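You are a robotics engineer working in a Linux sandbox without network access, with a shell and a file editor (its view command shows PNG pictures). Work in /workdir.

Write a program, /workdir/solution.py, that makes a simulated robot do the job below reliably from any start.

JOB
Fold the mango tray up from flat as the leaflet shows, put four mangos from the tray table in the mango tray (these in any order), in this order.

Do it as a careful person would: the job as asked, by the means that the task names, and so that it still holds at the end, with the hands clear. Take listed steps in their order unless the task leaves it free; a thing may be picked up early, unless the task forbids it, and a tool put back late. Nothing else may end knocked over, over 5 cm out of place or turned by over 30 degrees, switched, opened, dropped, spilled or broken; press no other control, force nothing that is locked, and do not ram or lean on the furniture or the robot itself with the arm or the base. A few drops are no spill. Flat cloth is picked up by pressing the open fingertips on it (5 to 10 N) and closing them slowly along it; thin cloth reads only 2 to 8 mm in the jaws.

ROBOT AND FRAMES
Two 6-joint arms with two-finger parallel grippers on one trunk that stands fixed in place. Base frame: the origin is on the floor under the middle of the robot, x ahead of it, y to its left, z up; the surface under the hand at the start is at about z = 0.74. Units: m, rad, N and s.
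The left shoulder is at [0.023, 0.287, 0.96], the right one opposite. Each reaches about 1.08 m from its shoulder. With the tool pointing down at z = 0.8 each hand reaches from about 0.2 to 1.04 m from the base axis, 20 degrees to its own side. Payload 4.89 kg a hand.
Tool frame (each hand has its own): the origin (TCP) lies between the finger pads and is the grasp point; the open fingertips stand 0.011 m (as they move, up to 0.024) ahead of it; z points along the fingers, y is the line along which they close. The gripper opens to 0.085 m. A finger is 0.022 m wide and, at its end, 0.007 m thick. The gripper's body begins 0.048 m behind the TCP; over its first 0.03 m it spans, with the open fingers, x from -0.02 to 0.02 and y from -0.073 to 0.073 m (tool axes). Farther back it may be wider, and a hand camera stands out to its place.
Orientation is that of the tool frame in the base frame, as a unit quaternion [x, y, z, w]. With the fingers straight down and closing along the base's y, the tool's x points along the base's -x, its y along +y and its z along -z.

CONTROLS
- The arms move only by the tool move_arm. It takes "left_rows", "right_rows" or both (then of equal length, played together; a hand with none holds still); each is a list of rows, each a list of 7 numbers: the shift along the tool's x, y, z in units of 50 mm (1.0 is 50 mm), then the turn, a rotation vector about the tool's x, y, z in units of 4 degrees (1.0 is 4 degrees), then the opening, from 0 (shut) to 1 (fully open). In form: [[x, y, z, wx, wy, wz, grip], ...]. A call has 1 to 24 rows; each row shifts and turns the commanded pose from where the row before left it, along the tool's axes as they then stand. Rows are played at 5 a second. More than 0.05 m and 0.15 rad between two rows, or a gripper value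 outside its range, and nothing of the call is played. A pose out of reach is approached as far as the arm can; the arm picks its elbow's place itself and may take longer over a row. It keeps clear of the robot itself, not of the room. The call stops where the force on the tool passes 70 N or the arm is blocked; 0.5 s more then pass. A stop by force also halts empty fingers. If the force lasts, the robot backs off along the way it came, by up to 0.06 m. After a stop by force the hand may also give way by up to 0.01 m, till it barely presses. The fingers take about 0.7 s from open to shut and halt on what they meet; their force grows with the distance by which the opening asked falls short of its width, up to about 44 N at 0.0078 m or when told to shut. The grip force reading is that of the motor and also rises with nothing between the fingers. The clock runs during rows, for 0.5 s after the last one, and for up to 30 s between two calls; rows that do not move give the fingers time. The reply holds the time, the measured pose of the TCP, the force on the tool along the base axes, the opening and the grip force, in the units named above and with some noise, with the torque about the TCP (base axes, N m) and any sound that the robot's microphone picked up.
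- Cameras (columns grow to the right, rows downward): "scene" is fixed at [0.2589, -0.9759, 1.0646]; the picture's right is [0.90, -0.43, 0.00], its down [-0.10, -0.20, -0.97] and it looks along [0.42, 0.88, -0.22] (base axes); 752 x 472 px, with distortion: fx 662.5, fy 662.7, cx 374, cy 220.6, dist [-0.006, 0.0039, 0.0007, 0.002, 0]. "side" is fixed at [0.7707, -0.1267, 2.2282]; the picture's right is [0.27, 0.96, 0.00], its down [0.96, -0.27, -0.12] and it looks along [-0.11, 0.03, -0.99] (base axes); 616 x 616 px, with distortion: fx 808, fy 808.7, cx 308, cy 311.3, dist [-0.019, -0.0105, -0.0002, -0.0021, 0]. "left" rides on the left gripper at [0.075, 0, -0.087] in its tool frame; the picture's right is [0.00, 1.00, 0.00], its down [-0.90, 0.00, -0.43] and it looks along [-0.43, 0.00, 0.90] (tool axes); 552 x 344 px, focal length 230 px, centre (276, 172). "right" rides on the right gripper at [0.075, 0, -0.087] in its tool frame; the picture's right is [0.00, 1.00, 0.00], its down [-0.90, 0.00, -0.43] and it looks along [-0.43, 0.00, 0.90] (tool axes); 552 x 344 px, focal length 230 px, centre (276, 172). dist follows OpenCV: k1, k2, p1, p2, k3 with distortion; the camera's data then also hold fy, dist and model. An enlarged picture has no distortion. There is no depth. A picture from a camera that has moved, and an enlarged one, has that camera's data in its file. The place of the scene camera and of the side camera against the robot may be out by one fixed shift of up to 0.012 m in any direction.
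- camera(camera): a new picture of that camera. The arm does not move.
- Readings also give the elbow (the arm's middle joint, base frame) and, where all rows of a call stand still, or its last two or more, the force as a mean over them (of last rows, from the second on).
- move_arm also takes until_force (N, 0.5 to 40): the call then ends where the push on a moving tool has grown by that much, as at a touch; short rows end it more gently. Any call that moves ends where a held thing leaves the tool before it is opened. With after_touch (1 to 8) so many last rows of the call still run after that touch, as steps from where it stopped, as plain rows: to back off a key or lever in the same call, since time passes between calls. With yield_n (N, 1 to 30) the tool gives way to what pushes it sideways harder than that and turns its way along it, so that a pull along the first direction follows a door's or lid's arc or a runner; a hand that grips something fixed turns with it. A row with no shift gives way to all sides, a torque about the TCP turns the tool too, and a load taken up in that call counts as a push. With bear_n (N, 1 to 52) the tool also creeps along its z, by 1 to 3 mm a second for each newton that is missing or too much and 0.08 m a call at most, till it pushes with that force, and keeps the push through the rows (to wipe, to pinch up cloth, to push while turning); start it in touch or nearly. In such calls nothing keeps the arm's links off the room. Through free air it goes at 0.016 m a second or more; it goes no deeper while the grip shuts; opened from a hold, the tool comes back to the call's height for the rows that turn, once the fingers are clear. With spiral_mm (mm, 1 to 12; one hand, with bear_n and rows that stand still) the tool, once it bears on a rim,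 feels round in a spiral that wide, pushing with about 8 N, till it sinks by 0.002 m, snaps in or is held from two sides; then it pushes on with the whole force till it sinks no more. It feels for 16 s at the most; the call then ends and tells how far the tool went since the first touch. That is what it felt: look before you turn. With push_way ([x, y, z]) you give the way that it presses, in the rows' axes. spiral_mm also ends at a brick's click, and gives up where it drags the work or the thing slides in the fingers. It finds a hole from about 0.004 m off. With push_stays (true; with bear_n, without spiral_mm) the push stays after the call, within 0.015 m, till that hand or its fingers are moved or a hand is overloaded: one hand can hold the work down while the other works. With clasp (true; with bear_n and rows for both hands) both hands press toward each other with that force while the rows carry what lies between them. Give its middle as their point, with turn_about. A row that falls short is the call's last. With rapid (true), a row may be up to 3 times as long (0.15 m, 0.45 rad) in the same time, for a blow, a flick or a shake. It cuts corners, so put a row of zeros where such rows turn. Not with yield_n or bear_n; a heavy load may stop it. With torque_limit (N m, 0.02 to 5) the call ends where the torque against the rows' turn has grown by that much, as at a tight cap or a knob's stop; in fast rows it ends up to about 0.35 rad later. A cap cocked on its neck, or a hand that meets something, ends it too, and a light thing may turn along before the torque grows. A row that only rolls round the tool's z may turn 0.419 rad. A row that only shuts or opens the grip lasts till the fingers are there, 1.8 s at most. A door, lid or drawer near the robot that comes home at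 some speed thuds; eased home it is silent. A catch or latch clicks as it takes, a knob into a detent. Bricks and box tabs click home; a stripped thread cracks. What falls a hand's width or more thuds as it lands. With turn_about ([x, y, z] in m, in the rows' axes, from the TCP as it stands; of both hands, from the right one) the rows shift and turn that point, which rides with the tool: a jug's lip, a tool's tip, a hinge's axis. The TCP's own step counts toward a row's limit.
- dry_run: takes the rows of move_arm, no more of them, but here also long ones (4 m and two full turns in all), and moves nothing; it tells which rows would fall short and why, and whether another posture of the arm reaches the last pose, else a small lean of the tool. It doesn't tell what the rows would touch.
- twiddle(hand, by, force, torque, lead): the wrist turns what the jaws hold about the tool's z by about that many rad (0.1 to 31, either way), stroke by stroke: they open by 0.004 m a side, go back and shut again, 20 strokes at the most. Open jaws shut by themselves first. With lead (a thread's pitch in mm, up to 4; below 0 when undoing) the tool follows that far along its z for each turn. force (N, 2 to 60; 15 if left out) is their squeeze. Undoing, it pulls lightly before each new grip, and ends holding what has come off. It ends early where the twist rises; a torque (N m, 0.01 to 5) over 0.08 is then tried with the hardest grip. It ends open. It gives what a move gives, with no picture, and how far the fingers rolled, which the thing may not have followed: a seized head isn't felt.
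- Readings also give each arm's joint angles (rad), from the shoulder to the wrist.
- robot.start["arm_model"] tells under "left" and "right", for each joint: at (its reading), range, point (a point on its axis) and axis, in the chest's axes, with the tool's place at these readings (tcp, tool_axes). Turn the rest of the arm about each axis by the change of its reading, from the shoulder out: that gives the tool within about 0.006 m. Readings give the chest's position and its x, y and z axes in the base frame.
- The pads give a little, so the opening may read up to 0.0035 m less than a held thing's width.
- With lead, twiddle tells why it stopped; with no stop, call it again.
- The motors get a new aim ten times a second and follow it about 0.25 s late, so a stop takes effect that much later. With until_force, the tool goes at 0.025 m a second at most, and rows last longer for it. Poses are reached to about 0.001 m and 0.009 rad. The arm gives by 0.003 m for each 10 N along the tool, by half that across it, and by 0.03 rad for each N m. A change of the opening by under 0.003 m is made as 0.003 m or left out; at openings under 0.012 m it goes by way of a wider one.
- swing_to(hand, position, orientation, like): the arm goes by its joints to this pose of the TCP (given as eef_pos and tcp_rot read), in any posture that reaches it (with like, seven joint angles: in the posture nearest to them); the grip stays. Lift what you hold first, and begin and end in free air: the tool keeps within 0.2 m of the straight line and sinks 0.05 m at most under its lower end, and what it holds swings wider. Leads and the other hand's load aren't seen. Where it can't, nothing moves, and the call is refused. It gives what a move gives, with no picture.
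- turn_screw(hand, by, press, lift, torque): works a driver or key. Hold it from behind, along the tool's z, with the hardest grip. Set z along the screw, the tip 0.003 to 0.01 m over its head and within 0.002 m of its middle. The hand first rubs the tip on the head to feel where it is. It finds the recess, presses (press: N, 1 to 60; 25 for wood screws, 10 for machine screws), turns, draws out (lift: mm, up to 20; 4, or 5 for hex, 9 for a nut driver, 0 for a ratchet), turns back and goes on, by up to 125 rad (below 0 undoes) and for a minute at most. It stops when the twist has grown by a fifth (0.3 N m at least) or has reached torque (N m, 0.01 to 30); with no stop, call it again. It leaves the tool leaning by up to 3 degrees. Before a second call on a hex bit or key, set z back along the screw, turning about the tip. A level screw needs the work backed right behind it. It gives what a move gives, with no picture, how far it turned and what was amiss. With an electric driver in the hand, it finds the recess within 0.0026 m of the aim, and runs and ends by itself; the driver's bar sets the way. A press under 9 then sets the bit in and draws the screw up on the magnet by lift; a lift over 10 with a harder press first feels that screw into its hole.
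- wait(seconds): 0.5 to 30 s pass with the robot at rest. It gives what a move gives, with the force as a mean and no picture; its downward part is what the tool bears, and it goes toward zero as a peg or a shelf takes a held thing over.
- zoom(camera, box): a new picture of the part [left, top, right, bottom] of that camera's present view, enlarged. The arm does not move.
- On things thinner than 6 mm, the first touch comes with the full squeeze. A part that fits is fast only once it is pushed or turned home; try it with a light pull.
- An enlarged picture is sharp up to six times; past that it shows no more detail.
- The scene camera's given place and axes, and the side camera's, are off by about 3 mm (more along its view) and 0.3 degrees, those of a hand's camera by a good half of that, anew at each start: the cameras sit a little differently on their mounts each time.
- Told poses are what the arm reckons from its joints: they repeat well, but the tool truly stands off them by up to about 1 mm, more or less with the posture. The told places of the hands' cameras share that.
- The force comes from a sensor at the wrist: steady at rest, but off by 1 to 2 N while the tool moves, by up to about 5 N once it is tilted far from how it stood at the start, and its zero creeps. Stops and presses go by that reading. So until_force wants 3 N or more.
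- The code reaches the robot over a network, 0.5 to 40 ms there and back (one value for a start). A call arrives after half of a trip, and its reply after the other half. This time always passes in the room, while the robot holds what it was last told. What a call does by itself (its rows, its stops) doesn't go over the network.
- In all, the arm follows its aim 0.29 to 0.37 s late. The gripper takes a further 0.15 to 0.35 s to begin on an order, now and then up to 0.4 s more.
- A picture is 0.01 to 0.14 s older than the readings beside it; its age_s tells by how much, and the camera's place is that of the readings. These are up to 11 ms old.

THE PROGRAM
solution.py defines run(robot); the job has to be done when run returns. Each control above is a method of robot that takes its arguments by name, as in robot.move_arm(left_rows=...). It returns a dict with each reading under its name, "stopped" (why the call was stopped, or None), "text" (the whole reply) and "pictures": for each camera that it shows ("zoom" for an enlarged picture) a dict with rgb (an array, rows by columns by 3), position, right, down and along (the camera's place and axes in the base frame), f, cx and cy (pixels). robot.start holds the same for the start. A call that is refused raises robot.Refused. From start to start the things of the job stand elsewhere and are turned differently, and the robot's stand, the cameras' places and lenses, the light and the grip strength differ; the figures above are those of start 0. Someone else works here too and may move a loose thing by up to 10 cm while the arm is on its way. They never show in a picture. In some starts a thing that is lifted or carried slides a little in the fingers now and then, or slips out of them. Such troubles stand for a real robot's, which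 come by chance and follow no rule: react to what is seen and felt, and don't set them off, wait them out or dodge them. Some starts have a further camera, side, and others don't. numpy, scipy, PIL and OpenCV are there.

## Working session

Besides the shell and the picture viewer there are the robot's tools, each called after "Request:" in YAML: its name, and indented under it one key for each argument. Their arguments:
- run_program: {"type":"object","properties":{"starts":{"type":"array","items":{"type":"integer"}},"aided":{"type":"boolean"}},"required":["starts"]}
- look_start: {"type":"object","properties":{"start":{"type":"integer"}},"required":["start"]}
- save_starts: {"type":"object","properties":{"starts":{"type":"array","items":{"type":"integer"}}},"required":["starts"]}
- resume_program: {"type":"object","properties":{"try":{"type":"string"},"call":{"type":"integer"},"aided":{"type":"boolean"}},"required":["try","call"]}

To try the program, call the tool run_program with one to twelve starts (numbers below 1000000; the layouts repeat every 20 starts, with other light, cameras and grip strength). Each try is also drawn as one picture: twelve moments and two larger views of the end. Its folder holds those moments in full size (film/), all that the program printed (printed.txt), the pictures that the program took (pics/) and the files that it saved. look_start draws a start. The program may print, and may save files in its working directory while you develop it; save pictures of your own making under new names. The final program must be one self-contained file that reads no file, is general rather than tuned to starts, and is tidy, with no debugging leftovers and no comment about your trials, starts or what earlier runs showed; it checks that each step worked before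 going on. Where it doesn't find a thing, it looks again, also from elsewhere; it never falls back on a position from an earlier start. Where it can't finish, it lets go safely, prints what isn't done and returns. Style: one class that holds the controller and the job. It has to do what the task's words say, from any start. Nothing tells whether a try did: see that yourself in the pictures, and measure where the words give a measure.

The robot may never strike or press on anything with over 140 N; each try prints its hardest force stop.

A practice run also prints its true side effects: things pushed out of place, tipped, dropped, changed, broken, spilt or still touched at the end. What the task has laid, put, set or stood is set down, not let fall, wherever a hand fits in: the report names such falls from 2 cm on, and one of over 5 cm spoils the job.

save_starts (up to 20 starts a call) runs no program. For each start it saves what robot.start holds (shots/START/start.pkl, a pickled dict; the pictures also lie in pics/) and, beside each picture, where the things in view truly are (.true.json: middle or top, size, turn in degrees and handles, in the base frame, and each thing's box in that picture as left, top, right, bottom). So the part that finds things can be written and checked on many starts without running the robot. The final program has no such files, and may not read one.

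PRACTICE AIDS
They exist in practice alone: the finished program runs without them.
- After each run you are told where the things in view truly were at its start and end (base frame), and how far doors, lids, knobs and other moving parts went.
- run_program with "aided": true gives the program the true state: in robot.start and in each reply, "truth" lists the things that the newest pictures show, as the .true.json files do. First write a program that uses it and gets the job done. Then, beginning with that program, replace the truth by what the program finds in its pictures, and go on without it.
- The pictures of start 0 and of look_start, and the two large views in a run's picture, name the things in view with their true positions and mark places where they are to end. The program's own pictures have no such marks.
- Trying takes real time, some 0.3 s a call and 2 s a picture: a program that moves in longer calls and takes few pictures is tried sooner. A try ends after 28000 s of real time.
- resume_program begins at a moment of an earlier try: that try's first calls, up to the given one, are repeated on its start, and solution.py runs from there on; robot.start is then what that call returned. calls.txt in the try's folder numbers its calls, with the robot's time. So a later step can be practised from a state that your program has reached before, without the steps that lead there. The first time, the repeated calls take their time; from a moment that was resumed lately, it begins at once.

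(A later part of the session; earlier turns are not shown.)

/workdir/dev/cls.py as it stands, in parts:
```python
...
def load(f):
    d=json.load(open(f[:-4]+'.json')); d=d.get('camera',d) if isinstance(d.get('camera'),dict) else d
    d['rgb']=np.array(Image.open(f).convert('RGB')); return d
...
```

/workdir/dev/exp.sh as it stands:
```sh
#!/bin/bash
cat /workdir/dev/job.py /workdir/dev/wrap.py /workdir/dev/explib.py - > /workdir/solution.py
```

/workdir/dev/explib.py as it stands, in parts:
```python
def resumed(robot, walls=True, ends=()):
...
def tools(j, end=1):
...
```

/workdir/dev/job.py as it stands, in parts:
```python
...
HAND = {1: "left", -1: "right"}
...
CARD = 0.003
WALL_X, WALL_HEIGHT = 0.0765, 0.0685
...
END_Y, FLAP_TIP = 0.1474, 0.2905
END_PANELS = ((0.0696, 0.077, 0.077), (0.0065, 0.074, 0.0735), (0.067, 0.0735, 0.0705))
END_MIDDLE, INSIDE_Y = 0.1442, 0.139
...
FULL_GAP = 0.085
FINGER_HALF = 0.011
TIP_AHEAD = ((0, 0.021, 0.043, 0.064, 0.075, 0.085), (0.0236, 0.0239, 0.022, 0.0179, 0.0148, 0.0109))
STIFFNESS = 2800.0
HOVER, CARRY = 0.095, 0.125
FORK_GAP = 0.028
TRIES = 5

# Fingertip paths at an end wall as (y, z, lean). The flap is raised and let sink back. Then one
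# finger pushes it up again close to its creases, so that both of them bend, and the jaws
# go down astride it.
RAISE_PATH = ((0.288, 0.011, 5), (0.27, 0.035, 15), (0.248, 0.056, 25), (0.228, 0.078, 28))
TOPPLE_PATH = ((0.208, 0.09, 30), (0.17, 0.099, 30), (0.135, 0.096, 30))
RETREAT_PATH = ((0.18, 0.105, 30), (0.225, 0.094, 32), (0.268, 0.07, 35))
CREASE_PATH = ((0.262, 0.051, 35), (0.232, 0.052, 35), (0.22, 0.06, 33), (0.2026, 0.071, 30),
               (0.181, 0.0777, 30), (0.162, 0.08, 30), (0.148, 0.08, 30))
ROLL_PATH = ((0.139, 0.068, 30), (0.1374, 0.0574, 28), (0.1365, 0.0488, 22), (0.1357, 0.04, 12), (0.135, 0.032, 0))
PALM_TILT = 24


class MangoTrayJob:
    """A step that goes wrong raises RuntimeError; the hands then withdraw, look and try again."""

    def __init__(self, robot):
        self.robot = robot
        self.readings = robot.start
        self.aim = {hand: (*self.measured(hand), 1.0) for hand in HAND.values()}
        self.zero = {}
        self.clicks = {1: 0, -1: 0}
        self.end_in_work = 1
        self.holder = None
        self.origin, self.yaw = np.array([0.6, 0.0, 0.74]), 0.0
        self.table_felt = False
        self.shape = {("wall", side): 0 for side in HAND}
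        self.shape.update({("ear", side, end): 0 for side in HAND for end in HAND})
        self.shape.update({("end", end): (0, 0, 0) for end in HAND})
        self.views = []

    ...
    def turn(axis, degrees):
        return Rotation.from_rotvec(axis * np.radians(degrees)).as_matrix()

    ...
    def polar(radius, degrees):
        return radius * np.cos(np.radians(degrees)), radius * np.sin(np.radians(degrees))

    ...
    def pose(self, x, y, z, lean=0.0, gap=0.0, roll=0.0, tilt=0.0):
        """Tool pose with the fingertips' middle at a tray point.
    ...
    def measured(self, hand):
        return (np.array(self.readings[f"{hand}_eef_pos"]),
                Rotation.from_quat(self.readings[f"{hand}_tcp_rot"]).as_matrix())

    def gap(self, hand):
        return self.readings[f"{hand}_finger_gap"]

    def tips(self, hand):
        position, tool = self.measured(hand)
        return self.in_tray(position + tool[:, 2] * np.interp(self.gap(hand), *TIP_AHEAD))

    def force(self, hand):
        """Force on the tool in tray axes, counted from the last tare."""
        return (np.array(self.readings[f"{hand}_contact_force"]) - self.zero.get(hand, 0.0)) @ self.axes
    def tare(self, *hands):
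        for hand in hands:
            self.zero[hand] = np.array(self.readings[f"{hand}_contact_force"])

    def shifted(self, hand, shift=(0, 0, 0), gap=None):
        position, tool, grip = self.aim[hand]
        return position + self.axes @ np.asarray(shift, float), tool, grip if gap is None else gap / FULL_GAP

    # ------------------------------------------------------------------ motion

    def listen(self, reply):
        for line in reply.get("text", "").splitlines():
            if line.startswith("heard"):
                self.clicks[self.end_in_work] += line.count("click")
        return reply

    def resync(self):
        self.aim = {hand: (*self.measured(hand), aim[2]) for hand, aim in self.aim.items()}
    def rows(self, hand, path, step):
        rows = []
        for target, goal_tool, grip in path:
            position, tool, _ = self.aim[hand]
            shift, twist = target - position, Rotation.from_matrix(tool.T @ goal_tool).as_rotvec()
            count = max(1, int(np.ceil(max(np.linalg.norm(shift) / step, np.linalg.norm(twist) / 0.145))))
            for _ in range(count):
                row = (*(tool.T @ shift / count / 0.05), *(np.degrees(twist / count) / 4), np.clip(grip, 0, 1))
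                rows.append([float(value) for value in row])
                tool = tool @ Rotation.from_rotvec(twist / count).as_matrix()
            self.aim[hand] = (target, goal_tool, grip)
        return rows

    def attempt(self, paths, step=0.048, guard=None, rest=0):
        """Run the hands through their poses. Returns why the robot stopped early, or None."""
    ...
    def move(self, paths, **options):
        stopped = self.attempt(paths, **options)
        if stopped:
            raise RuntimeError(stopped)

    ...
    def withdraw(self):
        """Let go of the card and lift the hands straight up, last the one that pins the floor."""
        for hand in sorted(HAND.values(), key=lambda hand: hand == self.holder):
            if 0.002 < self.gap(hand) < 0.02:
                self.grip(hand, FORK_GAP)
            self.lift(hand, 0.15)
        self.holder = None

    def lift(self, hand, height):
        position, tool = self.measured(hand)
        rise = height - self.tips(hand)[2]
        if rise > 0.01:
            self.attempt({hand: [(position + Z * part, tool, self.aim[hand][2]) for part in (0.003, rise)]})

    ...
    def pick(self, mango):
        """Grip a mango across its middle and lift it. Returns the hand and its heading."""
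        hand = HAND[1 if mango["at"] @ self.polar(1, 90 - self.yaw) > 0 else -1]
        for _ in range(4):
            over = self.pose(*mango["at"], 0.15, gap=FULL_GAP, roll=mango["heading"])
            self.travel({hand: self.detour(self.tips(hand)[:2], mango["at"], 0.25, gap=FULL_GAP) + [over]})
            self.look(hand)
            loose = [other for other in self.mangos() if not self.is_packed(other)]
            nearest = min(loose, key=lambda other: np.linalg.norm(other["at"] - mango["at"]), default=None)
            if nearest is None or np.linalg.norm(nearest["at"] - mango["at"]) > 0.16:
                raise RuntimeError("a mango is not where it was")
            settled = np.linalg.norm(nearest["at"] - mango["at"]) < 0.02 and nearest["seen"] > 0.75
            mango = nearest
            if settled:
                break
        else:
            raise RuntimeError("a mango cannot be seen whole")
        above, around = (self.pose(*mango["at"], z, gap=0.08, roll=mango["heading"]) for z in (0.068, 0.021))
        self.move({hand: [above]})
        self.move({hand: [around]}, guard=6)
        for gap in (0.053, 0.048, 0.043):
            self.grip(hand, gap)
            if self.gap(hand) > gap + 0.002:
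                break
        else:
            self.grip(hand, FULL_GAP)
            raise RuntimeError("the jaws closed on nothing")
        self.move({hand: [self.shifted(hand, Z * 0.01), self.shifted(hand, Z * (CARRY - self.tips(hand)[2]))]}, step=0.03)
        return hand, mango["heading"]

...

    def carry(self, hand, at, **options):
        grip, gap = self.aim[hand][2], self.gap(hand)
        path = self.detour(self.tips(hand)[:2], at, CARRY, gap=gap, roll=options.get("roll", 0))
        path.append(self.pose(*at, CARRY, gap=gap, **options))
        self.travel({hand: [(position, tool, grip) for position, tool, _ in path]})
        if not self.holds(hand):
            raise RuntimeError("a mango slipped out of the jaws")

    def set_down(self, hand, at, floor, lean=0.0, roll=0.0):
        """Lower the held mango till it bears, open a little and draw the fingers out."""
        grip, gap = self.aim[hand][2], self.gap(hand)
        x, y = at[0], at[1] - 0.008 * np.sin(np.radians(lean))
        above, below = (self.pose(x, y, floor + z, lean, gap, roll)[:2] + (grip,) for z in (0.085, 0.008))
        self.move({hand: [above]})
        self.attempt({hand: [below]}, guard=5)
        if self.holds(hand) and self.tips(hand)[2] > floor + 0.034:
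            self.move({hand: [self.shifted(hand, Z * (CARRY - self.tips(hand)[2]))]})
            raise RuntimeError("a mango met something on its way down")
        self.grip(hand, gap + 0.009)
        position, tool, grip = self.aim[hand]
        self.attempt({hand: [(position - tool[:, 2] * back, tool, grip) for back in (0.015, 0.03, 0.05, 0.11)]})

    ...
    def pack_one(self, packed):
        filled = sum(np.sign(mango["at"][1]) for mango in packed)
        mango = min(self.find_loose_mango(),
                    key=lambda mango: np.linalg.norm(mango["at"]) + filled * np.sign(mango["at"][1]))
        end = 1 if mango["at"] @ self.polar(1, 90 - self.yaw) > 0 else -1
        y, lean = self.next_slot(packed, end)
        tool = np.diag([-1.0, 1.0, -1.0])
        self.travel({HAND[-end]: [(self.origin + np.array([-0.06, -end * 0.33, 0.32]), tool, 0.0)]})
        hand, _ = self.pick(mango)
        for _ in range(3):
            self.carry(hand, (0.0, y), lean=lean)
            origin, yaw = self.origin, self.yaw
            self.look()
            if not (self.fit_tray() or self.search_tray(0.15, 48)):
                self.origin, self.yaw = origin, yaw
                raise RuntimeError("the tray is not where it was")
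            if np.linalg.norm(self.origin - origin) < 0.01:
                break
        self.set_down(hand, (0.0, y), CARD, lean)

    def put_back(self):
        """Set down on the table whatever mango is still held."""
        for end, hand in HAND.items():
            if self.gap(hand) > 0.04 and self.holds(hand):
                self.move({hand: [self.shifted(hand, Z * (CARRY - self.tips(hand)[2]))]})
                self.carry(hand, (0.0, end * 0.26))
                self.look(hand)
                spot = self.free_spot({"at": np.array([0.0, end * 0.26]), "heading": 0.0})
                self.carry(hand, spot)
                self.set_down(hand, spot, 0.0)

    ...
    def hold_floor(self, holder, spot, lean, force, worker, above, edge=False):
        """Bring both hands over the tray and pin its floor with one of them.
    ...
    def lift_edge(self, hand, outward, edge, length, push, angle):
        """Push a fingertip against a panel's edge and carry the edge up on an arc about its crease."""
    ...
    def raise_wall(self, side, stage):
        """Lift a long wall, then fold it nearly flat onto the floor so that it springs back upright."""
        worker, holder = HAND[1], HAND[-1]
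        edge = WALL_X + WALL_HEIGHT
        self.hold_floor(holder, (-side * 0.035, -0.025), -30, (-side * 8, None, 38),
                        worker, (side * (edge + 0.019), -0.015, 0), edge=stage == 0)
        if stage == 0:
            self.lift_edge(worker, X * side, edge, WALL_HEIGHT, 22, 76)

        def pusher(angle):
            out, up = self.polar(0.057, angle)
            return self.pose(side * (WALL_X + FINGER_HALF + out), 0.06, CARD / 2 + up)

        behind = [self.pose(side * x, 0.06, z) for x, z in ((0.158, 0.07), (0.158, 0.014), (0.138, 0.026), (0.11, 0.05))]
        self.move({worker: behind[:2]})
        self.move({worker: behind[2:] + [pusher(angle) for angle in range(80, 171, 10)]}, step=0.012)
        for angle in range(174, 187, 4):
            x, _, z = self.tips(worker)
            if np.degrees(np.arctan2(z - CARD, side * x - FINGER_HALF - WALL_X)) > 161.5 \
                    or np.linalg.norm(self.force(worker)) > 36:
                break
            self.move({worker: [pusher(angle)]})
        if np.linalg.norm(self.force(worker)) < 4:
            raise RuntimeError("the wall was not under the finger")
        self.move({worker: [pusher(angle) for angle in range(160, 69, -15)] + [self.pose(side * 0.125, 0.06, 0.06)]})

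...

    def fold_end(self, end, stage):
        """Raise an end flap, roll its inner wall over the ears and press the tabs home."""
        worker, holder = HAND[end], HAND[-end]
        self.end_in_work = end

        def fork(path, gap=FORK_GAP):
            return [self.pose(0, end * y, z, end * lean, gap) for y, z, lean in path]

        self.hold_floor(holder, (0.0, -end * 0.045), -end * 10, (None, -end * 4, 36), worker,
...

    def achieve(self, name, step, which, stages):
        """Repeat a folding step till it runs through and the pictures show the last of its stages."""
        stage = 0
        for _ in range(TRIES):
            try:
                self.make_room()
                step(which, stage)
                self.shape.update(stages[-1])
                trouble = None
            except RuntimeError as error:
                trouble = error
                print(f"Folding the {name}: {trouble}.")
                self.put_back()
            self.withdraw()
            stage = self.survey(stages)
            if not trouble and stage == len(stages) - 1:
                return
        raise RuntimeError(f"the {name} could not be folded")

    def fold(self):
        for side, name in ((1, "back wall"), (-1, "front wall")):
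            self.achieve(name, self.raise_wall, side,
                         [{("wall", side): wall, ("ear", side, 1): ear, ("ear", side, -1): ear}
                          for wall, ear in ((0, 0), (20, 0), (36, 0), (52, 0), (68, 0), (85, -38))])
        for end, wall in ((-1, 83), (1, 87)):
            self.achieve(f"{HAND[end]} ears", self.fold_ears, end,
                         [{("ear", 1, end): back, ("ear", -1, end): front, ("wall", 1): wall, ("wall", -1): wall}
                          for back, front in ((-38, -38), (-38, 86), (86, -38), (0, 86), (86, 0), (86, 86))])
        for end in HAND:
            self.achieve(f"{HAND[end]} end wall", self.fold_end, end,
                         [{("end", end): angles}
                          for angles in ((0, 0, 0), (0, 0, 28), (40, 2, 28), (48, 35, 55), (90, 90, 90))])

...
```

Request:
run_program:
  starts: [0,1,14]
  aided: true

```text
start 0: the program ran to its end; ended at 55 s after 42 calls; force stops 0; side effects: none; picture: runs/034_start0/film.png
truly, at the start (base frame, m): mango tray middle [0.588, -0.069, 0.741], turned -82.0 degrees; mango middle [0.523, -0.443, 0.765], turned -27.0 degrees; mango tray inside top [0.592, -0.069, 0.743], turned -82.0 degrees; mango middle [0.756, -0.453, 0.765], turned -27.0 degrees; mango middle [0.686, 0.275, 0.765], turned 43.0 degrees; mango middle [0.528, 0.361, 0.765], turned -14.0 degrees; mango tray left outer wall middle [0.563, 0.112, 0.741], turned to 0.0 degrees (shut 90.0, open 0.0); mango tray left wall top middle [0.557, 0.149, 0.741], turned to 0.0 degrees (shut 90.0, open 0.0); mango tray left back ear middle [0.672, 0.124, 0.741], turned to 0.0 degrees (shut 90.0, open 0.0); mango tray left inner wall middle [0.552, 0.186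, 0.741], turned to 0.0 degrees (shut 90.0, open 0.0); mango tray right inner wall middle [0.625, -0.325, 0.741], turned to 0.0 degrees (shut 90.0, open 0.0); mango tray right wall top middle [0.619, -0.288, 0.741], turned to 0.0 degrees (shut 90.0, open 0.0); mango tray right outer wall middle [0.614, -0.251, 0.741], turned to 0.0 degrees (shut 90.0, open 0.0); mango tray left front ear middle [0.454, 0.093, 0.741], turned to 0.0 degrees (shut 90.0, open 0.0); mango tray right back ear middle [0.722, -0.232, 0.741], turned to 0.0 degrees (shut 90.0, open 0.0); mango tray right front ear middle [0.505, -0.263, 0.741], turned to 0.0 degrees (shut 90.0, open 0.0)
truly, at the end (base frame, m): mango tray middle [0.588, -0.069, 0.741], turned -82.0 degrees; mango middle [0.522, -0.444, 0.765], turned -28.0 degrees; mango tray inside top [0.592, -0.069, 0.743], turned -82.0 degrees; mango middle [0.528, 0.362, 0.765], turned -15.0 degrees; mango middle [0.684, 0.276, 0.765], turned 47.0 degrees; mango middle [0.756, -0.453, 0.765], turned -27.0 degrees; mango tray right inner wall middle [0.625, -0.325, 0.741], turned to 0.0 degrees (shut 90.0, open 0.0); mango tray left back ear middle [0.672, 0.124, 0.741], turned to 0.0 degrees (shut 90.0, open 0.0); mango tray left inner wall middle [0.552, 0.186, 0.741], turned to 0.0 degrees (shut 90.0, open 0.0); mango tray right wall top middle [0.619, -0.288, 0.741], turned to 0.0 degrees (shut 90.0, open 0.0); mango tray right front ear middle [0.505, -0.263, 0.741], turned to 0.0 degrees (shut 90.0, open 0.0); mango tray left wall top middle [0.557, 0.149, 0.741], turned to 0.0 degrees (shut 90.0, open 0.0); mango tray left outer wall middle [0.563, 0.112, 0.741], turned to 0.0 degrees (shut 90.0, open 0.0); mango tray right outer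 wall middle [0.614, -0.251, 0.741], turned to 0.0 degrees (shut 90.0, open 0.0); leaflet middle [0.901, 0.042, 0.873], turned -81.0 degrees; mango tray right back ear middle [0.722, -0.232, 0.741], turned to 0.0 degrees (shut 90.0, open 0.0)
truly, parts that move: mango tray left outer wall turns from 90 (shut) to 0 (open) degrees: 0 at the start, 0 to 0 on the way, 0 at the end; mango tray left wall top turns from 90 (shut) to 0 (open) degrees: 0 at the start, 0 to 0 on the way, 0 at the end; mango tray left back ear turns from 90 (shut) to 0 (open) degrees: 0 at the start, 0 to 0 on the way, 0 at the end; mango tray left inner wall turns from 90 (shut) to 0 (open) degrees: 0 at the start, 0 to 0 on the way, 0 at the end; mango tray right inner wall turns from 90 (shut) to 0 (open) degrees: 0 at the start, 0 to 0 on the way, 0 at the end; mango tray right wall top turns from 90 (shut) to 0 (open) degrees: 0 at the start, 0 to 0 on the way, 0 at the end; mango tray right outer wall turns from 90 (shut) to 0 (open) degrees: 0 at the start, 0 to 0 on the way, 0 at the end; mango tray left front ear turns from 90 (shut) to 0 (open) degrees: 0 at the start, 0 to 0 on the way, 0 at the end
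level 55
67:68.0/0.0 64:64.7/0.0 61:62.0/0.1 58:58.1/0.4 55:56.1/4.0 up 56.1/3.1 F-3.8 
67:67.3/0.0 64:64.4/0.0 61:61.1/0.0 58:58.4/0.4 55:55.4/4.5 up 55.4/4.7 F-3.5 
67:67.3/0.1 64:64.4/0.2 61:61.1/0.0 58:58.4/0.3 55:56.1/5.2 up 55.4/5.0 F-3.6

start 1: the program ran to its end; ended at 53 s after 42 calls; force stops 0; side effects: none; picture: runs/034_start1/film.png
truly, at the start (base frame, m): mango tray middle [0.58, 0.04, 0.741], turned 70.0 degrees; mango middle [0.69, -0.366, 0.765], turned 3.0 degrees; mango tray inside top [0.577, 0.042, 0.743], turned 70.0 degrees; mango middle [0.687, 0.398, 0.765], turned -21.0 degrees; mango middle [0.521, -0.361, 0.765], turned 14.0 degrees; mango middle [0.501, 0.413, 0.765], turned -44.0 degrees; mango tray left wall top middle [0.503, -0.167, 0.741], turned to 0.0 degrees (shut 90.0, open 0.0); mango tray left inner wall middle [0.49, -0.202, 0.741], turned to 0.0 degrees (shut 90.0, open 0.0); mango tray left outer wall middle [0.517, -0.131, 0.741], turned to 0.0 degrees (shut 90.0, open 0.0); mango tray right inner wall middle [0.67, 0.282, 0.741], turned to 0.0 degrees (shut 90.0, open 0.0); mango tray left front ear middle [0.621, -0.166, 0.741], turned to 0.0 degrees (shut 90.0, open 0.0); mango tray right wall top middle [0.657, 0.248, 0.741], turned to 0.0 degrees (shut 90.0, open 0.0); mango tray left back ear middle [0.415, -0.09, 0.741], turned to 0.0 degrees (shut 90.0, open 0.0); mango tray right outer wall middle [0.644, 0.212, 0.741], turned to 0.0 degrees (shut 90.0, open 0.0); mango tray right back ear middle [0.54, 0.247, 0.741], turned to 0.0 degrees (shut 90.0, open 0.0); mango tray right front ear middle [0.746, 0.171, 0.741], turned to 0.0 degrees (shut 90.0, open 0.0)
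truly, at the end (base frame, m): mango tray middle [0.58, 0.04, 0.741], turned 70.0 degrees; mango middle [0.501, 0.413, 0.765], turned -45.0 degrees; mango tray inside top [0.577, 0.042, 0.743], turned 70.0 degrees; mango middle [0.521, -0.362, 0.765], turned 13.0 degrees; mango middle [0.688, 0.4, 0.765], turned -19.0 degrees; mango middle [0.69, -0.366, 0.765], turned 3.0 degrees; mango tray right inner wall middle [0.67, 0.282, 0.741], turned to 0.0 degrees (shut 90.0, open 0.0); mango tray right wall top middle [0.657, 0.248, 0.741], turned to 0.0 degrees (shut 90.0, open 0.0); mango tray left inner wall middle [0.49, -0.202, 0.741], turned to 0.0 degrees (shut 90.0, open 0.0); mango tray right outer wall middle [0.644, 0.212, 0.741], turned to 0.0 degrees (shut 90.0, open 0.0); mango tray left wall top middle [0.503, -0.167, 0.741], turned to 0.0 degrees (shut 90.0, open 0.0); mango tray left front ear middle [0.621, -0.166, 0.741], turned to 0.0 degrees (shut 90.0, open 0.0); mango tray right back ear middle [0.54, 0.247, 0.741], turned to 0.0 degrees (shut 90.0, open 0.0); mango tray left outer wall middle [0.517, -0.131, 0.741], turned to 0.0 degrees (shut 90.0, open 0.0); mango tray right front ear middle [0.746, 0.171, 0.741], turned to 0.0 degrees (shut 90.0, open 0.0); mango tray left back ear middle [0.415, -0.09, 0.741], turned to 0.0 degrees (shut 90.0, open 0.0)
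truly, parts that move: mango tray left wall top turns from 90 (shut) to 0 (open) degrees: 0 at the start, 0 to 0 on the way, 0 at the end; mango tray left inner wall turns from 90 (shut) to 0 (open) degrees: 0 at the start, 0 to 0 on the way, 0 at the end; mango tray left outer wall turns from 90 (shut) to 0 (open) degrees: 0 at the start, 0 to 0 on the way, 0 at the end; mango tray right inner wall turns from 90 (shut) to 0 (open) degrees: 0 at the start, 0 to 0 on the way, 0 at the end; mango tray left front ear turns from 90 (shut) to 0 (open) degrees: 0 at the start, 0 to 0 on the way, 0 at the end; mango tray right wall top turns from 90 (shut) to 0 (open) degrees: 0 at the start, 0 to 0 on the way, 0 at the end; mango tray left back ear turns from 90 (shut) to 0 (open) degrees: 0 at the start, 0 to 0 on the way, 0 at the end; mango tray right outer wall turns from 90 (shut) to 0 (open) degrees: 0 at the start, 0 to 0 on the way, 0 at the end
level 52
64:64.5/0.1 61:61.3/0.1 58:58.3/0.7 55:56.4/3.0 52:54.3/10.0 up 54.3/9.5 F-2.1 
64:64.5/0.1 61:61.3/0.2 58:58.3/0.5 55:56.4/3.0 52:54.3/10.1 up 54.3/10.0 F-2.7 
64:64.8/0.0 61:62.1/0.0 58:58.1/0.3 55:56.4/3.3 52:54.3/10.4 up 54.3/10.2 F-2.1

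start 14: the program ran to its end; ended at 53 s after 42 calls; force stops 0; side effects: none; picture: runs/034_start14/film.png
truly, at the start (base frame, m): mango tray middle [0.6, 0.027, 0.741], turned -84.0 degrees; mango middle [0.454, 0.426, 0.765], turned 23.0 degrees; mango tray inside top [0.604, 0.028, 0.743], turned -84.0 degrees; mango middle [0.601, -0.351, 0.765], turned 23.0 degrees; mango middle [0.447, -0.307, 0.765], turned -4.0 degrees; mango middle [0.697, 0.3, 0.765], turned -10.0 degrees; mango tray left inner wall middle [0.574, 0.284, 0.741], turned to 0.0 degrees (shut 90.0, open 0.0); mango tray left back ear middle [0.691, 0.217, 0.741], turned to 0.0 degrees (shut 90.0, open 0.0); mango tray left wall top middle [0.578, 0.247, 0.741], turned to 0.0 degrees (shut 90.0, open 0.0); mango tray left outer wall middle [0.581, 0.209, 0.741], turned to 0.0 degrees (shut 90.0, open 0.0); mango tray right inner wall middle [0.625, -0.23, 0.741], turned to 0.0 degrees (shut 90.0, open 0.0); mango tray right wall top middle [0.622, -0.192, 0.741], turned to 0.0 degrees (shut 90.0, open 0.0); mango tray right outer wall middle [0.618, -0.155, 0.741], turned to 0.0 degrees (shut 90.0, open 0.0); mango tray left front ear middle [0.473, 0.195, 0.741], turned to 0.0 degrees (shut 90.0, open 0.0); mango tray right back ear middle [0.727, -0.141, 0.741], turned to 0.0 degrees (shut 90.0, open 0.0); mango tray right front ear middle [0.508, -0.163, 0.741], turned to 0.0 degrees (shut 90.0, open 0.0)
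truly, at the end (base frame, m): mango tray middle [0.6, 0.027, 0.741], turned -84.0 degrees; mango middle [0.447, -0.306, 0.765], turned -5.0 degrees; mango tray inside top [0.604, 0.028, 0.743], turned -84.0 degrees; mango middle [0.454, 0.425, 0.765], turned 22.0 degrees; mango middle [0.601, -0.35, 0.765], turned 23.0 degrees; mango middle [0.697, 0.3, 0.765], turned -10.0 degrees; mango tray right inner wall middle [0.625, -0.23, 0.741], turned to 0.0 degrees (shut 90.0, open 0.0); mango tray right wall top middle [0.622, -0.192, 0.741], turned to 0.0 degrees (shut 90.0, open 0.0); mango tray left inner wall middle [0.574, 0.284, 0.741], turned to 0.0 degrees (shut 90.0, open 0.0); mango tray right outer wall middle [0.618, -0.155, 0.741], turned to 0.0 degrees (shut 90.0, open 0.0); mango tray right front ear middle [0.508, -0.163, 0.741], turned to 0.0 degrees (shut 90.0, open 0.0); mango tray left wall top middle [0.578, 0.247, 0.741], turned to 0.0 degrees (shut 90.0, open 0.0); mango tray left front ear middle [0.473, 0.195, 0.741], turned to 0.0 degrees (shut 90.0, open 0.0); mango tray right back ear middle [0.727, -0.141, 0.741], turned to 0.0 degrees (shut 90.0, open 0.0); mango tray left outer wall middle [0.581, 0.209, 0.741], turned to 0.0 degrees (shut 90.0, open 0.0); mango tray left back ear middle [0.691, 0.217, 0.741], turned to 0.0 degrees (shut 90.0, open 0.0)
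truly, parts that move: mango tray left inner wall turns from 90 (shut) to 0 (open) degrees: 0 at the start, 0 to 0 on the way, 0 at the end; mango tray left back ear turns from 90 (shut) to 0 (open) degrees: 0 at the start, 0 to 0 on the way, 0 at the end; mango tray left wall top turns from 90 (shut) to 0 (open) degrees: 0 at the start, 0 to 0 on the way, 0 at the end; mango tray left outer wall turns from 90 (shut) to 0 (open) degrees: 0 at the start, 0 to 0 on the way, 0 at the end; mango tray right inner wall turns from 90 (shut) to 0 (open) degrees: 0 at the start, 0 to 0 on the way, 0 at the end; mango tray right wall top turns from 90 (shut) to 0 (open) degrees: 0 at the start, 0 to 0 on the way, 0 at the end; mango tray right outer wall turns from 90 (shut) to 0 (open) degrees: 0 at the start, 0 to 0 on the way, 0 at the end; mango tray left front ear turns from 90 (shut) to 0 (open) degrees: 0 at the start, 0 to 0 on the way, 0 at the end
level 49
61:61.1/0.1 58:58.2/0.2 55:56.0/4.2 52:54.4/9.2 49:52.8/15.7 up 52.8/16.2 F-2.7 
61:61.1/0.1 58:58.2/0.4 55:56.3/4.1 52:54.4/10.6 49:52.5/15.0 up 52.5/14.4 F-1.6 
61:61.1/0.1 58:58.2/0.7 55:55.7/4.7 52:54.4/10.2 49:51.8/14.3 up 51.8/13.3 F-2.7
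```

```bash
cd /workdir
cat > dev/reach.py <<'EOF'
import numpy as np, json, pickle, sys
sys.path.insert(0,'dev')
from job import *
L=[(0.588,-0.069,8),(0.58,0.04,-20),(0.759,0.056,7),(0.68,0.048,-5),(0.63,0.074,23),(0.706,0.069,26),(0.634,0.116,13),(0.618,-0.008,21),(0.675,-0.115,-3),(0.613,0.007,25),(0.569,-0.137,10),(0.55,-0.036,-14),(0.698,0.149,10),(0.572,-0.054,-26),(0.6,0.027,6),(0.518,-0.058,22),(0.587,-0.048,5),(0.738,-0.074,-9),(0.691,-0.128,-5),(0.712,0.093,-23)]
def slack(end, pose):
    p,t,_=pose; W=p-t[:,2]*0.242-np.array([0.06,end*0.42,0.96])
    r=np.hypot(*W[:2]); rho=np.sqrt(r*r-0.127**2)
    a=np.arctan2(W[1],W[0])+end*np.arcsin(0.127/r)
    f=np.array([np.cos(a),np.sin(a),0]); al=np.arctan2(t[:,2]@f,-t[2,2])
    return 0.817-np.hypot(rho-0.1*np.cos(al),W[2]-0.1*np.sin(al))
if __name__=='__main__':
  class R: start=pickle.load(open('shots/0/start.pkl','rb'))
  j=MangoTrayJob(R)
  for k,(x,y,yaw) in enumerate(L):
    j.origin=np.array([x,y,0.74]); j.yaw=yaw; o=[]
    e=max((1,-1),key=lambda e: slack(e,j.pose(0.164,-0.015*e,HOVER)))
    o+=[f'hand{e:2d}']+[slack(e,j.pose(0.164,-0.015*e,z)) for z in (HOVER,0)]+[slack(-e,j.pose(0.035,-0.025*e,HOVER,-30*e))]
    o+=['ears']+[slack(e,j.pose(0.131,e*0.152,HOVER)) for e in (1,-1)]
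    o+=['sq']+[slack(e,j.pose(0.116,e*0.09,HOVER)) for e in (1,-1)]
    o+=['hold']+[slack(e,j.pose(0,e*0.045,HOVER,e*10)) for e in (1,-1)]
    o+=['end']+[min(slack(e,j.pose(0,e*0.31,HOVER)),slack(e,j.pose(-0.02,e*0.135,0.06,0,0.04,tilt=24)),slack(e,j.pose(-0.02,e*0.15,0.08,e*42,0.07))) for e in (1,-1)]
    o+=['pack']+[slack(e,j.pose(0,e*0.093,CARRY,-e*20,0.055)) for e in (1,-1)]+[slack(e,j.pose(0,-e*0.093,CARRY,e*20,0.055)) for e in (1,-1)]
    print(f'{k:2d}',*[v if isinstance(v,str) else f'{v*1000:4.0f}' for v in o])
  j.origin=np.array([0.6905,-0.1275,0.74]); j.yaw=-5.2; print(slack(1,j.pose(0.107,0.038,0.145)))
  j.origin=np.array([0.7059,0.0694,0.74]); j.yaw=26; print(slack(-1,j.pose(0.120,-0.150,0.095)))
EOF
python3 dev/reach.py
```

```text
 0 hand-1  122  135  288 ears  200  199 sq  174  200 hold  263  312 end  222  234 pack  184  273  190  275
 1 hand-1  115  128  263 ears  162  261 sq  172  226 hold  287  299 end  200  278 pack  265  207  264  215
 2 hand 1  -21  -11  100 ears   79    0 sq   69   -4 hold  174  106 end  108   32 pack  120   64  123   66
 3 hand 1   34   46  209 ears  115  115 sq  114   98 hold  225  196 end  148  141 pack  186  130  187  134
 4 hand 1  128  141  162 ears  262   61 sq  234   68 hold  319  182 end  283   97 pack  235  156  242  156
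 5 hand 1   62   73   87 ears  198  -12 sq  169    0 hold  251  116 end  218   25 pack  168  101  174  100
 6 hand 1  124  137  168 ears  232   67 sq  219   62 hold  319  170 end  261   99 pack  255  123  260  125
 7 hand 1  101  113  213 ears  242  113 sq  210  123 hold  287  237 end  261  150 pack  199  216  206  216
 8 hand-1   74   86  161 ears   65  160 sq   50  157 hold  152  267 end   92  193 pack   93  221   96  223
 9 hand 1  120  133  200 ears  265  100 sq  230  113 hold  303  228 end  283  139 pack  211  211  219  211
10 hand-1  169  183  269 ears  190  229 sq  158  238 hold  235  352 end  209  267 pack  149  325  155  325
11 hand-1  168  181  277 ears  175  296 sq  173  271 hold  283  360 end  208  319 pack  238  279  240  286
12 hand 1   71   83  104 ears  165    5 sq  158   -3 hold  265  104 end  197   35 pack  214   54  217   56
13 hand-1  179  193  214 ears  112  322 sq  121  288 hold  236  363 end  149  341 pack  212  270  212  279
14 hand 1  107  120  260 ears  219  160 sq  204  152 hold  303  259 end  247  191 pack  237  206  242  209
15 hand-1  166  180  383 ears  314  221 sq  274  232 hold  336  346 end  329  259 pack  238  324  246  323
16 hand-1  116  128  292 ears  199  202 sq  179  199 hold  272  308 end  224  235 pack  200  261  205  264
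17 hand-1    7   18  107 ears    6  110 sq    3   99 hold  113  203 end   38  139 pack   71  146   72  149
18 hand-1   66   77  135 ears   38  153 sq   26  149 hold  129  259 end   66  186 pack   73  212   75  215
19 hand 1   20   31  201 ears   48  130 sq   68   94 hold  183  164 end   88  146 pack  182   75  179   80
-0.0010286673462808205
-0.001406829136978649
```

```bash
cd /workdir; cp dev/job.py dev/job_v1.py; python3 - <<'EOF'
import re
s=open('dev/job.py').read()
def sub(a,b,new,incl=False):
    global s
    i=s.index(a); k=s.index(b,i)
    s=s[:i]+new+s[k+(len(b) if incl else 0):]
def rep(a,b):
    global s
    assert s.count(a)==1,(a,s.count(a))
    s=s.replace(a,b)

sub('FORK_GAP = 0.028','\n\nclass MangoTrayJob','''TRIES = 5

# The arms: shoulder to wrist when stretched, and the offsets of the three wrist joints.
ARM_LENGTH, WRIST_ASIDE, WRIST_AHEAD, WRIST_BEHIND = 0.817, 0.127, 0.1, 0.242

# The inner fingertip's path at an end wall as (y, z, lean, gap, tilt). The shut fingers go under the
# flap and raise it. Then the jaws fork it: the inner finger rolls the inner wall over and down, while
# the outer one keeps the outer wall upright. The tilt brings the palm's edge over the wall's top.
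RAISE_PATH = ((0.288, 0.011, 5, 0, 0), (0.27, 0.035, 15, 0, 0), (0.248, 0.056, 25, 0, 0), (0.228, 0.078, 28, 0, 0))
ROLL_PATH = ((0.205, 0.094, 40, 0.072, 0), (0.165, 0.098, 42, 0.072, 0), (0.124, 0.1, 42, 0.07, 0),
             (0.105, 0.0925, 32, 0.061, 0), (0.1004, 0.078, 20, 0.056, 8), (0.1013, 0.063, 10, 0.05, 16),
             (0.1062, 0.0485, 0, 0.044, 24), (0.1157, 0.034, 0, 0.0345, 24), (0.118, 0.02, 0, 0.032, 24))
''')
rep('''        self.holder = None
        self.origin,''','''        self.holder = self.carrier = None
        self.origin,''')
rep('''    # ------------------------------------------------------------------ motion
''','''    def slack(self, hand, pose):
        """How much farther the arm could stretch in a pose."""
        position, tool, _ = pose
        shoulder = np.add(self.robot.start["chest position"], self.robot.start["arm_model"][hand]["point"][0])
        wrist = position - tool[:, 2] * WRIST_BEHIND - shoulder
        aside = np.arcsin(min(1.0, WRIST_ASIDE / np.hypot(*wrist[:2])))
        heading = np.arctan2(wrist[1], wrist[0]) + np.sign(shoulder[1]) * aside
        ahead = np.array([np.cos(heading), np.sin(heading), 0.0])
        pitch = np.arctan2(tool[:, 2] @ ahead, -tool[2, 2])
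        return ARM_LENGTH - np.hypot(wrist @ ahead - WRIST_AHEAD * np.cos(pitch), wrist[2] - WRIST_AHEAD * np.sin(pitch))

    def within_reach(self, hand, pose):
        """The pose, tipped about the fingertips toward the shoulder as far as the arm's length demands."""
        position, tool, grip = pose
        ahead = np.interp(grip * FULL_GAP, *TIP_AHEAD)
        tips = position + tool[:, 2] * ahead
        axis = np.cross(tips - self.robot.start["arm_model"][hand]["point"][0], Z)
        for angle in range(1, 36):
            if self.slack(hand, pose) > 0.01:
                break
            tipped = self.turn(axis / np.linalg.norm(axis), angle) @ tool
            pose = (tips - tipped[:, 2] * ahead, tipped, grip)
        return pose

    # ------------------------------------------------------------------ motion
''')
rep('''        for target, goal_tool, grip in path:
            position, tool, _ = self.aim[hand]''','''        for pose in path:
            target, goal_tool, grip = self.within_reach(hand, pose)
            position, tool, _ = self.aim[hand]''')
rep('''            if 0.002 < self.gap(hand) < 0.02:
                self.grip(hand, FORK_GAP)''','''            if 0.002 < self.gap(hand) < 0.04:
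                self.grip(hand, 0.045)''')
rep('''        position, tool = self.measured(hand)
        rise = height - self.tips(hand)[2]
        if rise > 0.01:
            self.attempt({hand: [(position + Z * part, tool, self.aim[hand][2]) for part in (0.003, rise)]})
''','''        for _ in range(3):
            position, tool = self.measured(hand)
            rise = height - self.tips(hand)[2]
            if rise > 0.02:
                self.attempt({hand: [(position + Z * part, tool, self.aim[hand][2]) for part in (0.003, rise)]})
''')
sub('        for gap in (0.053, 0.048, 0.043):','    def carry(','''        for gap in np.arange(0.0586, 0.046, -0.0031):
            self.attempt({hand: [self.shifted(hand, gap=gap)]}, rest=1)
            if self.readings[f"{hand}_gripper_force"] > 6:
                break
        else:
            self.grip(hand, FULL_GAP)
            raise RuntimeError("the jaws closed on nothing")
        self.carrier = hand
        self.move({hand: [self.shifted(hand, Z * 0.01), self.shifted(hand, Z * (CARRY - self.tips(hand)[2]))]}, step=0.03)
        return hand, mango["heading"]

    def holds(self, hand):
        return hand == self.carrier and self.readings[f"{hand}_gripper_force"] > 2

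''')
rep('''        self.grip(hand, gap + 0.009)
''','''        self.grip(hand, gap + 0.009)
        self.carrier = None
''')
rep('''            if self.gap(hand) > 0.04 and self.holds(hand):''','''            if self.holds(hand):''')
sub('''        worker, holder = HAND[1], HAND[-1]''','''        for angle in range(174''','''        edge = WALL_X + WALL_HEIGHT
        end = max(HAND, key=lambda end: self.slack(HAND[end], self.pose(side * edge, 0, 0)))
        worker, holder = HAND[end], HAND[-end]
        self.hold_floor(holder, (-side * 0.035, -end * 0.025), -end * 30, (-side * 8, None, 38),
                        worker, (side * (edge + 0.019), -end * 0.015, 0), edge=stage == 0)
        if stage == 0:
            self.lift_edge(worker, X * side, edge, WALL_HEIGHT, 22, 76)

        def finger(x, z):
            return self.pose(side * x, end * 0.06, z)

        def pusher(angle):
            out, up = self.polar(0.057, angle)
            return finger(WALL_X + FINGER_HALF + out, CARD / 2 + up)

        self.move({worker: [finger(0.158, 0.07), finger(0.158, 0.014)]})
        self.move({worker: [finger(0.138, 0.026), finger(0.11, 0.05), *map(pusher, range(80, 171, 10))]}, step=0.012)
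''')
rep('''[pusher(angle) for angle in range(160, 69, -15)] + [self.pose(side * 0.125, 0.06, 0.06)]})''','''[*map(pusher, range(160, 69, -15)), finger(0.125, 0.06)]})''')
sub('    def fold_end(self','    def achieve(','''    def fork(self, end, y, z, lean, gap, tilt):
        """The pose that puts the inner fingertip at a place by an end wall."""
        out, up = self.polar(gap / 2, -lean)
        return self.pose(-0.02 if gap else 0.0, end * (y + out), z + up, end * lean, gap, tilt=tilt)

    def fold_end(self, end, stage):
        """Raise an end flap, roll its inner wall over the ears and press the tabs home."""
        worker, holder = HAND[end], HAND[-end]
        self.end_in_work = end
        self.hold_floor(holder, (0.0, -end * 0.045), -end * 10, (None, -end * 4, 36), worker,
                        (0.0, end * (FLAP_TIP + 0.018), -end * 90 if stage == 0 else 0), edge=stage == 0)
        if stage == 0:
            self.lift_edge(worker, Y * end, FLAP_TIP, END_PANELS[2][0] + 0.002, 15, 64)
        self.move({worker: [self.fork(end, 0.303, z, 0, 0, 0) for z in (0.085, 0.008)]})
        self.move({worker: [self.fork(end, *point) for point in RAISE_PATH + ROLL_PATH[:1]]}, step=0.012)
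        self.lower_fork(worker, [self.fork(end, *point) for pair in zip(ROLL_PATH, ROLL_PATH[1:])
                                 for point in np.linspace(*pair, 4)[1:]])
        self.lift(holder, HOVER)
        try:
            self.lock_end(worker, end)
        except RuntimeError:
            self.attempt({holder: [self.pose(0.0, -end * 0.045, CARD, -end * 10)]}, guard=8)
            raise

    def lower_fork(self, hand, path):
        """Run down a path with the card sliding through the jaws, which the robot may take for a loss."""
        for _ in range(TRIES):
            stopped = self.attempt({hand: path}, step=0.014)
            if not stopped:
                return
            if "left the tool" not in stopped:
                break
            nearest = np.argmin([np.linalg.norm(pose[0] - self.measured(hand)[0]) for pose in path])
            path = path[min(nearest + 1, len(path) - 1):]
        raise RuntimeError(stopped)

    def lock_end(self, hand, end):
        """Pinch the end wall shut, which walks the tabs to their slots, and press its top with the palm."""
        loose = self.aim[hand] = (*self.measured(hand), self.aim[hand][2])
        for force in (20, 26, 32, 38, 42, 42, 42, 42):
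            self.grip(hand, 0.0)
            if self.gap(hand) < 2.4 * CARD:
                raise RuntimeError("the end wall is not between the jaws")
            if self.gap(hand) > 0.0125:
                self.attempt({hand: [loose]}, rest=2)
                continue
            self.bear_down(hand, force)
            self.grip(hand, 0.013)
            self.bear_down(hand, force)
            if self.clicks[end] >= 2:
                self.origin = self.origin + self.axes @ Y * (self.tips(hand)[1] - end * END_MIDDLE)
                self.attempt({hand: [loose]}, rest=2)
                return
        self.attempt({hand: [loose]}, rest=2)
        raise RuntimeError("the tabs did not click home")

    def bear_down(self, hand, force):
        step = 0.0005
        for _ in range(8):
            self.attempt({hand: [self.shifted(hand, -Z * step)]})
            missing = force - self.force(hand)[2]
            if missing < 3:
                return
            step = min(0.005, missing / STIFFNESS)

''')
rep('''((0, 0, 0), (0, 0, 28), (40, 2, 28), (48, 35, 55), (90, 90, 90))])''','''((0, 0, 0), (0, 0, 28), (20, 0, 28), (45, 0, 28), (47, 0, 50), (47, 10, 68),
                                         (47, 35, 68), (90, 90, 90))])''')
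open('dev/job.py','w').write(s)
EOF
python3 - <<'EOF'
import sys,pickle; sys.path.insert(0,'/workdir/dev')
from job import *
class R: start=pickle.load(open('/workdir/shots/0/start.pkl','rb'))
j=MangoTrayJob(R); j.origin=np.array([0.759,0.056,0.74]); j.yaw=7
p=j.pose(0.164,-0.015,0.095); q=j.within_reach('left',p); print(j.slack('left',p),j.slack('left',q),q[1][:,2], p[0],q[0])
p=j.pose(0.131,-0.152,0.095); q=j.within_reach('right',p); print(j.slack('right',p),j.slack('right',q),q[1][:,2])
print([k for k in R.start])
EOF
cat > dev/e1.py <<'EOF'
def run(robot):
    import pickle
    j = resumed(robot); end = 1
    j.robot.start = dict(j.robot.start, arm_model={'left': {'point': [[0.06, 0.42, 0]]}, 'right': {'point': [[0.06, -0.42, 0]]}}); j.robot.start['chest position'] = [0, 0, 0.96]
    j.origin = np.array([0.5722, -0.0529, 0.74]); j.yaw = -26.2; j.origin = j.origin + j.axes @ Y * 0.001
    w, fork, show = tools(j)
    j.hold_floor = lambda *a, **k: None
    for name in ('grip', 'bear_down', 'lower_fork'):
        def f(*a, base=getattr(j, name), name=name):
            r = base(*a); show(name + str(a[1:2] if name != 'lower_fork' else '')); return r
        setattr(j, name, f)
    try: j.fold_end(1, 0)
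    except RuntimeError as e: print(e)
    show('end')
EOF
dev/exp.sh < dev/e1.py
```

```text
-0.02147864159339674 0.012332073418479306 [ 0.11253794 -0.04676909 -0.99254615] [0.92360561 0.06109838 0.8586    ] [0.92094971 0.06220213 0.85842409]
8.904722130154141e-05 0.014735017238309944 [ 0.04855154  0.0195397  -0.99862953]
['stopped', 'text', 't', 'left_eef_pos', 'left_tcp_rot', 'left_contact_force', 'left_moment', 'left_finger_gap', 'left_gripper_force', 'left_joint angles', 'left_elbow', 'right_eef_pos', 'right_tcp_rot', 'right_contact_force', 'right_moment', 'right_finger_gap', 'right_gripper_force', 'right_joint angles', 'right_elbow', 'chest position', 'chest axes', 'pictures', 'arm_model']
```

Request:
resume_program:
  try: "029_start13"
  call: 95
  aided: true

```text
start 13: the program ran to its end; ended at 208 s after 42 calls; force stops 0; side effects: none; picture: runs/035_start13/film.png
truly, at the start (base frame, m): mango tray middle [0.572, -0.054, 0.741], turned -116.0 degrees; mango middle [0.54, -0.45, 0.765], turned 22.0 degrees; mango tray inside top [0.576, -0.056, 0.743], turned -116.0 degrees; mango middle [0.548, 0.259, 0.765], turned -4.0 degrees; mango middle [0.724, -0.425, 0.765], turned -5.0 degrees; mango middle [0.748, 0.352, 0.765], turned 3.0 degrees; mango tray left inner wall middle [0.686, 0.178, 0.741], turned to 0.0 degrees (shut 90.0, open 0.0); mango tray left wall top middle [0.669, 0.145, 0.741], turned to 0.0 degrees (shut 90.0, open 0.0); mango tray left outer wall middle [0.653, 0.11, 0.741], turned to 0.0 degrees (shut 90.0, open 0.0); mango tray left front ear middle [0.553, 0.156, 0.741], turned to 0.0 degrees (shut 90.0, open 0.0); mango tray left back ear middle [0.75, 0.06, 0.741], turned to 0.0 degrees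 (shut 90.0, open 0.0); mango tray right back ear middle [0.592, -0.264, 0.741], turned to 0.0 degrees (shut 90.0, open 0.0); mango tray right wall top middle [0.476, -0.253, 0.741], turned to 0.0 degrees (shut 90.0, open 0.0); mango tray right outer wall middle [0.492, -0.218, 0.741], turned to 0.0 degrees (shut 90.0, open 0.0); mango tray right inner wall middle [0.459, -0.286, 0.741], turned to 0.0 degrees (shut 90.0, open 0.0); mango tray front wall middle [0.473, -0.005, 0.741], turned to 0.0 degrees (shut 90.0, open 0.0)
truly, at the end (base frame, m): mango tray middle [0.567, -0.062, 0.742], turned -116.0 degrees; mango middle [0.54, -0.45, 0.765], turned 22.0 degrees; mango tray inside top [0.571, -0.064, 0.743], turned -116.0 degrees; mango middle [0.548, 0.259, 0.765], turned -4.0 degrees; mango middle [0.724, -0.425, 0.765], turned -5.0 degrees; mango middle [0.748, 0.352, 0.765], turned 3.0 degrees; mango tray left outer wall middle [0.633, 0.071, 0.776], turned to 89.6 degrees (shut 90.0, open 0.0); mango tray left inner wall middle [0.63, 0.065, 0.777], turned to 91.8 degrees (shut 90.0, open 0.0); mango tray left front ear middle [0.593, 0.087, 0.776], turned to 89.6 degrees (shut 90.0, open 0.0); mango tray left wall top middle [0.631, 0.068, 0.811], turned to 87.6 degrees (shut 90.0, open 0.0); mango tray left back ear middle [0.67, 0.049, 0.776], turned to 89.6 degrees (shut 90.0, open 0.0); mango tray back wall middle [0.637, -0.097, 0.776], turned to 87.6 degrees (shut 90.0, open 0.0); mango tray front wall middle [0.497, -0.028, 0.776], turned to 87.7 degrees (shut 90.0, open 0.0); mango tray right back ear middle [0.541, -0.214, 0.776], turned to 85.7 degrees (shut 90.0, open 0.0); mango tray right front ear middle [0.464, -0.176, 0.776], turned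 to 86.3 degrees (shut 90.0, open 0.0); mango tray right outer wall middle [0.487, -0.227, 0.742], turned to -0.0 degrees (shut 90.0, open 0.0)
truly, parts that move: mango tray left inner wall turns from 90 (shut) to 0 (open) degrees: 0 at the start, 0 to 128.1 on the way, 91.8 at the end; mango tray left wall top turns from 90 (shut) to 0 (open) degrees: 0 at the start, -0.3 to 88.2 on the way, 87.6 at the end; mango tray left outer wall turns from 90 (shut) to 0 (open) degrees: 0 at the start, 0 to 90.4 on the way, 89.6 at the end; mango tray left front ear turns from 90 (shut) to 0 (open) degrees: 0 at the start, 0 to 90 on the way, 89.6 at the end; mango tray left back ear turns from 90 (shut) to 0 (open) degrees: 0 at the start, 0 to 90 on the way, 89.6 at the end; mango tray right back ear turns from 90 (shut) to 0 (open) degrees: 0 at the start, 0 to 86 on the way, 85.7 at the end; mango tray right wall top turns from 90 (shut) to 0 (open) degrees: 0 at the start, 0 to 0 on the way, 0 at the end; mango tray right outer wall turns from 90 (shut) to 0 (open) degrees: 0 at the start, -0.5 to 0.2 on the way, -0 at the end
lower_fork lbe=90 lfe=90 liw=128 low=90 lwt=29 [-19. 134.  21.] [0. 1. 6.] g31.7/3.2 0
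grip(0.0,) lbe=90 lfe=90 liw=122 low=90 lwt=58 [-21. 134.  17.] [-1.  0. -0.] g9.2/32.6 0
bear_down(20,) lbe=90 lfe=90 liw=120 low=90 lwt=59 [-21. 134.  16.] [-5. -0. 17.] g9.2/32.5 0
grip(0.013,) lbe=90 lfe=90 liw=119 low=90 lwt=56 [-21. 134.  16.] [-1.  1. -0.] g13.5/1.7 0
bear_down(20,) lbe=90 lfe=90 liw=113 low=90 lwt=63 [-19. 134.  12.] [-5.  0. 18.] g13.5/1.4 0
grip(0.0,) lbe=90 lfe=90 liw=115 low=90 lwt=65 [-19. 134.  12.] [ 0.  0. 10.] g9.6/32.9 0
bear_down(26,) lbe=90 lfe=90 liw=115 low=90 lwt=65 [-18. 134.  11.] [-6. -0. 25.] g9.2/32.6 0
grip(0.013,) lbe=90 lfe=90 liw=117 low=90 lwt=61 [-18. 133.  12.] [-1. -0.  2.] g13.2/0.6 0
bear_down(26,) lbe=90 lfe=90 liw=108 low=90 lwt=69 [-18. 133.  11.] [-5. -2. 29.] g13.2/0.4 0
grip(0.0,) lbe=90 lfe=90 liw=108 low=90 lwt=72 [-18. 133.  11.] [-9. -0. 28.] g9.2/32.9 0
bear_down(32,) lbe=90 lfe=90 liw=108 low=90 lwt=72 [-17. 133.  10.] [-9. -1. 30.] g9.2/33.0 0
grip(0.013,) lbe=90 lfe=90 liw=94 low=90 lwt=86 [-18. 134.   9.] [-4. -2. 26.] g13.2/0.1 2
bear_down(32,) lbe=90 lfe=90 liw=92 low=90 lwt=88 [-18. 133.   9.] [-4. -2. 31.] g13.2/0.2 2
end lbe=90 lfe=90 liw=92 low=90 lwt=88 [-21. 144.  18.] [-0.  0. -1.] g32.0/0.1 2
```

```bash
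cd /workdir; sed -i 's/for force in (20, 26, 32, 38, 42, 42, 42, 42):/for force in (28, 34, 38, 42, 42, 46, 46, 46):/' dev/job.py; cat dev/job.py dev/wrap.py > solution.py
```

```text
(no output)
```

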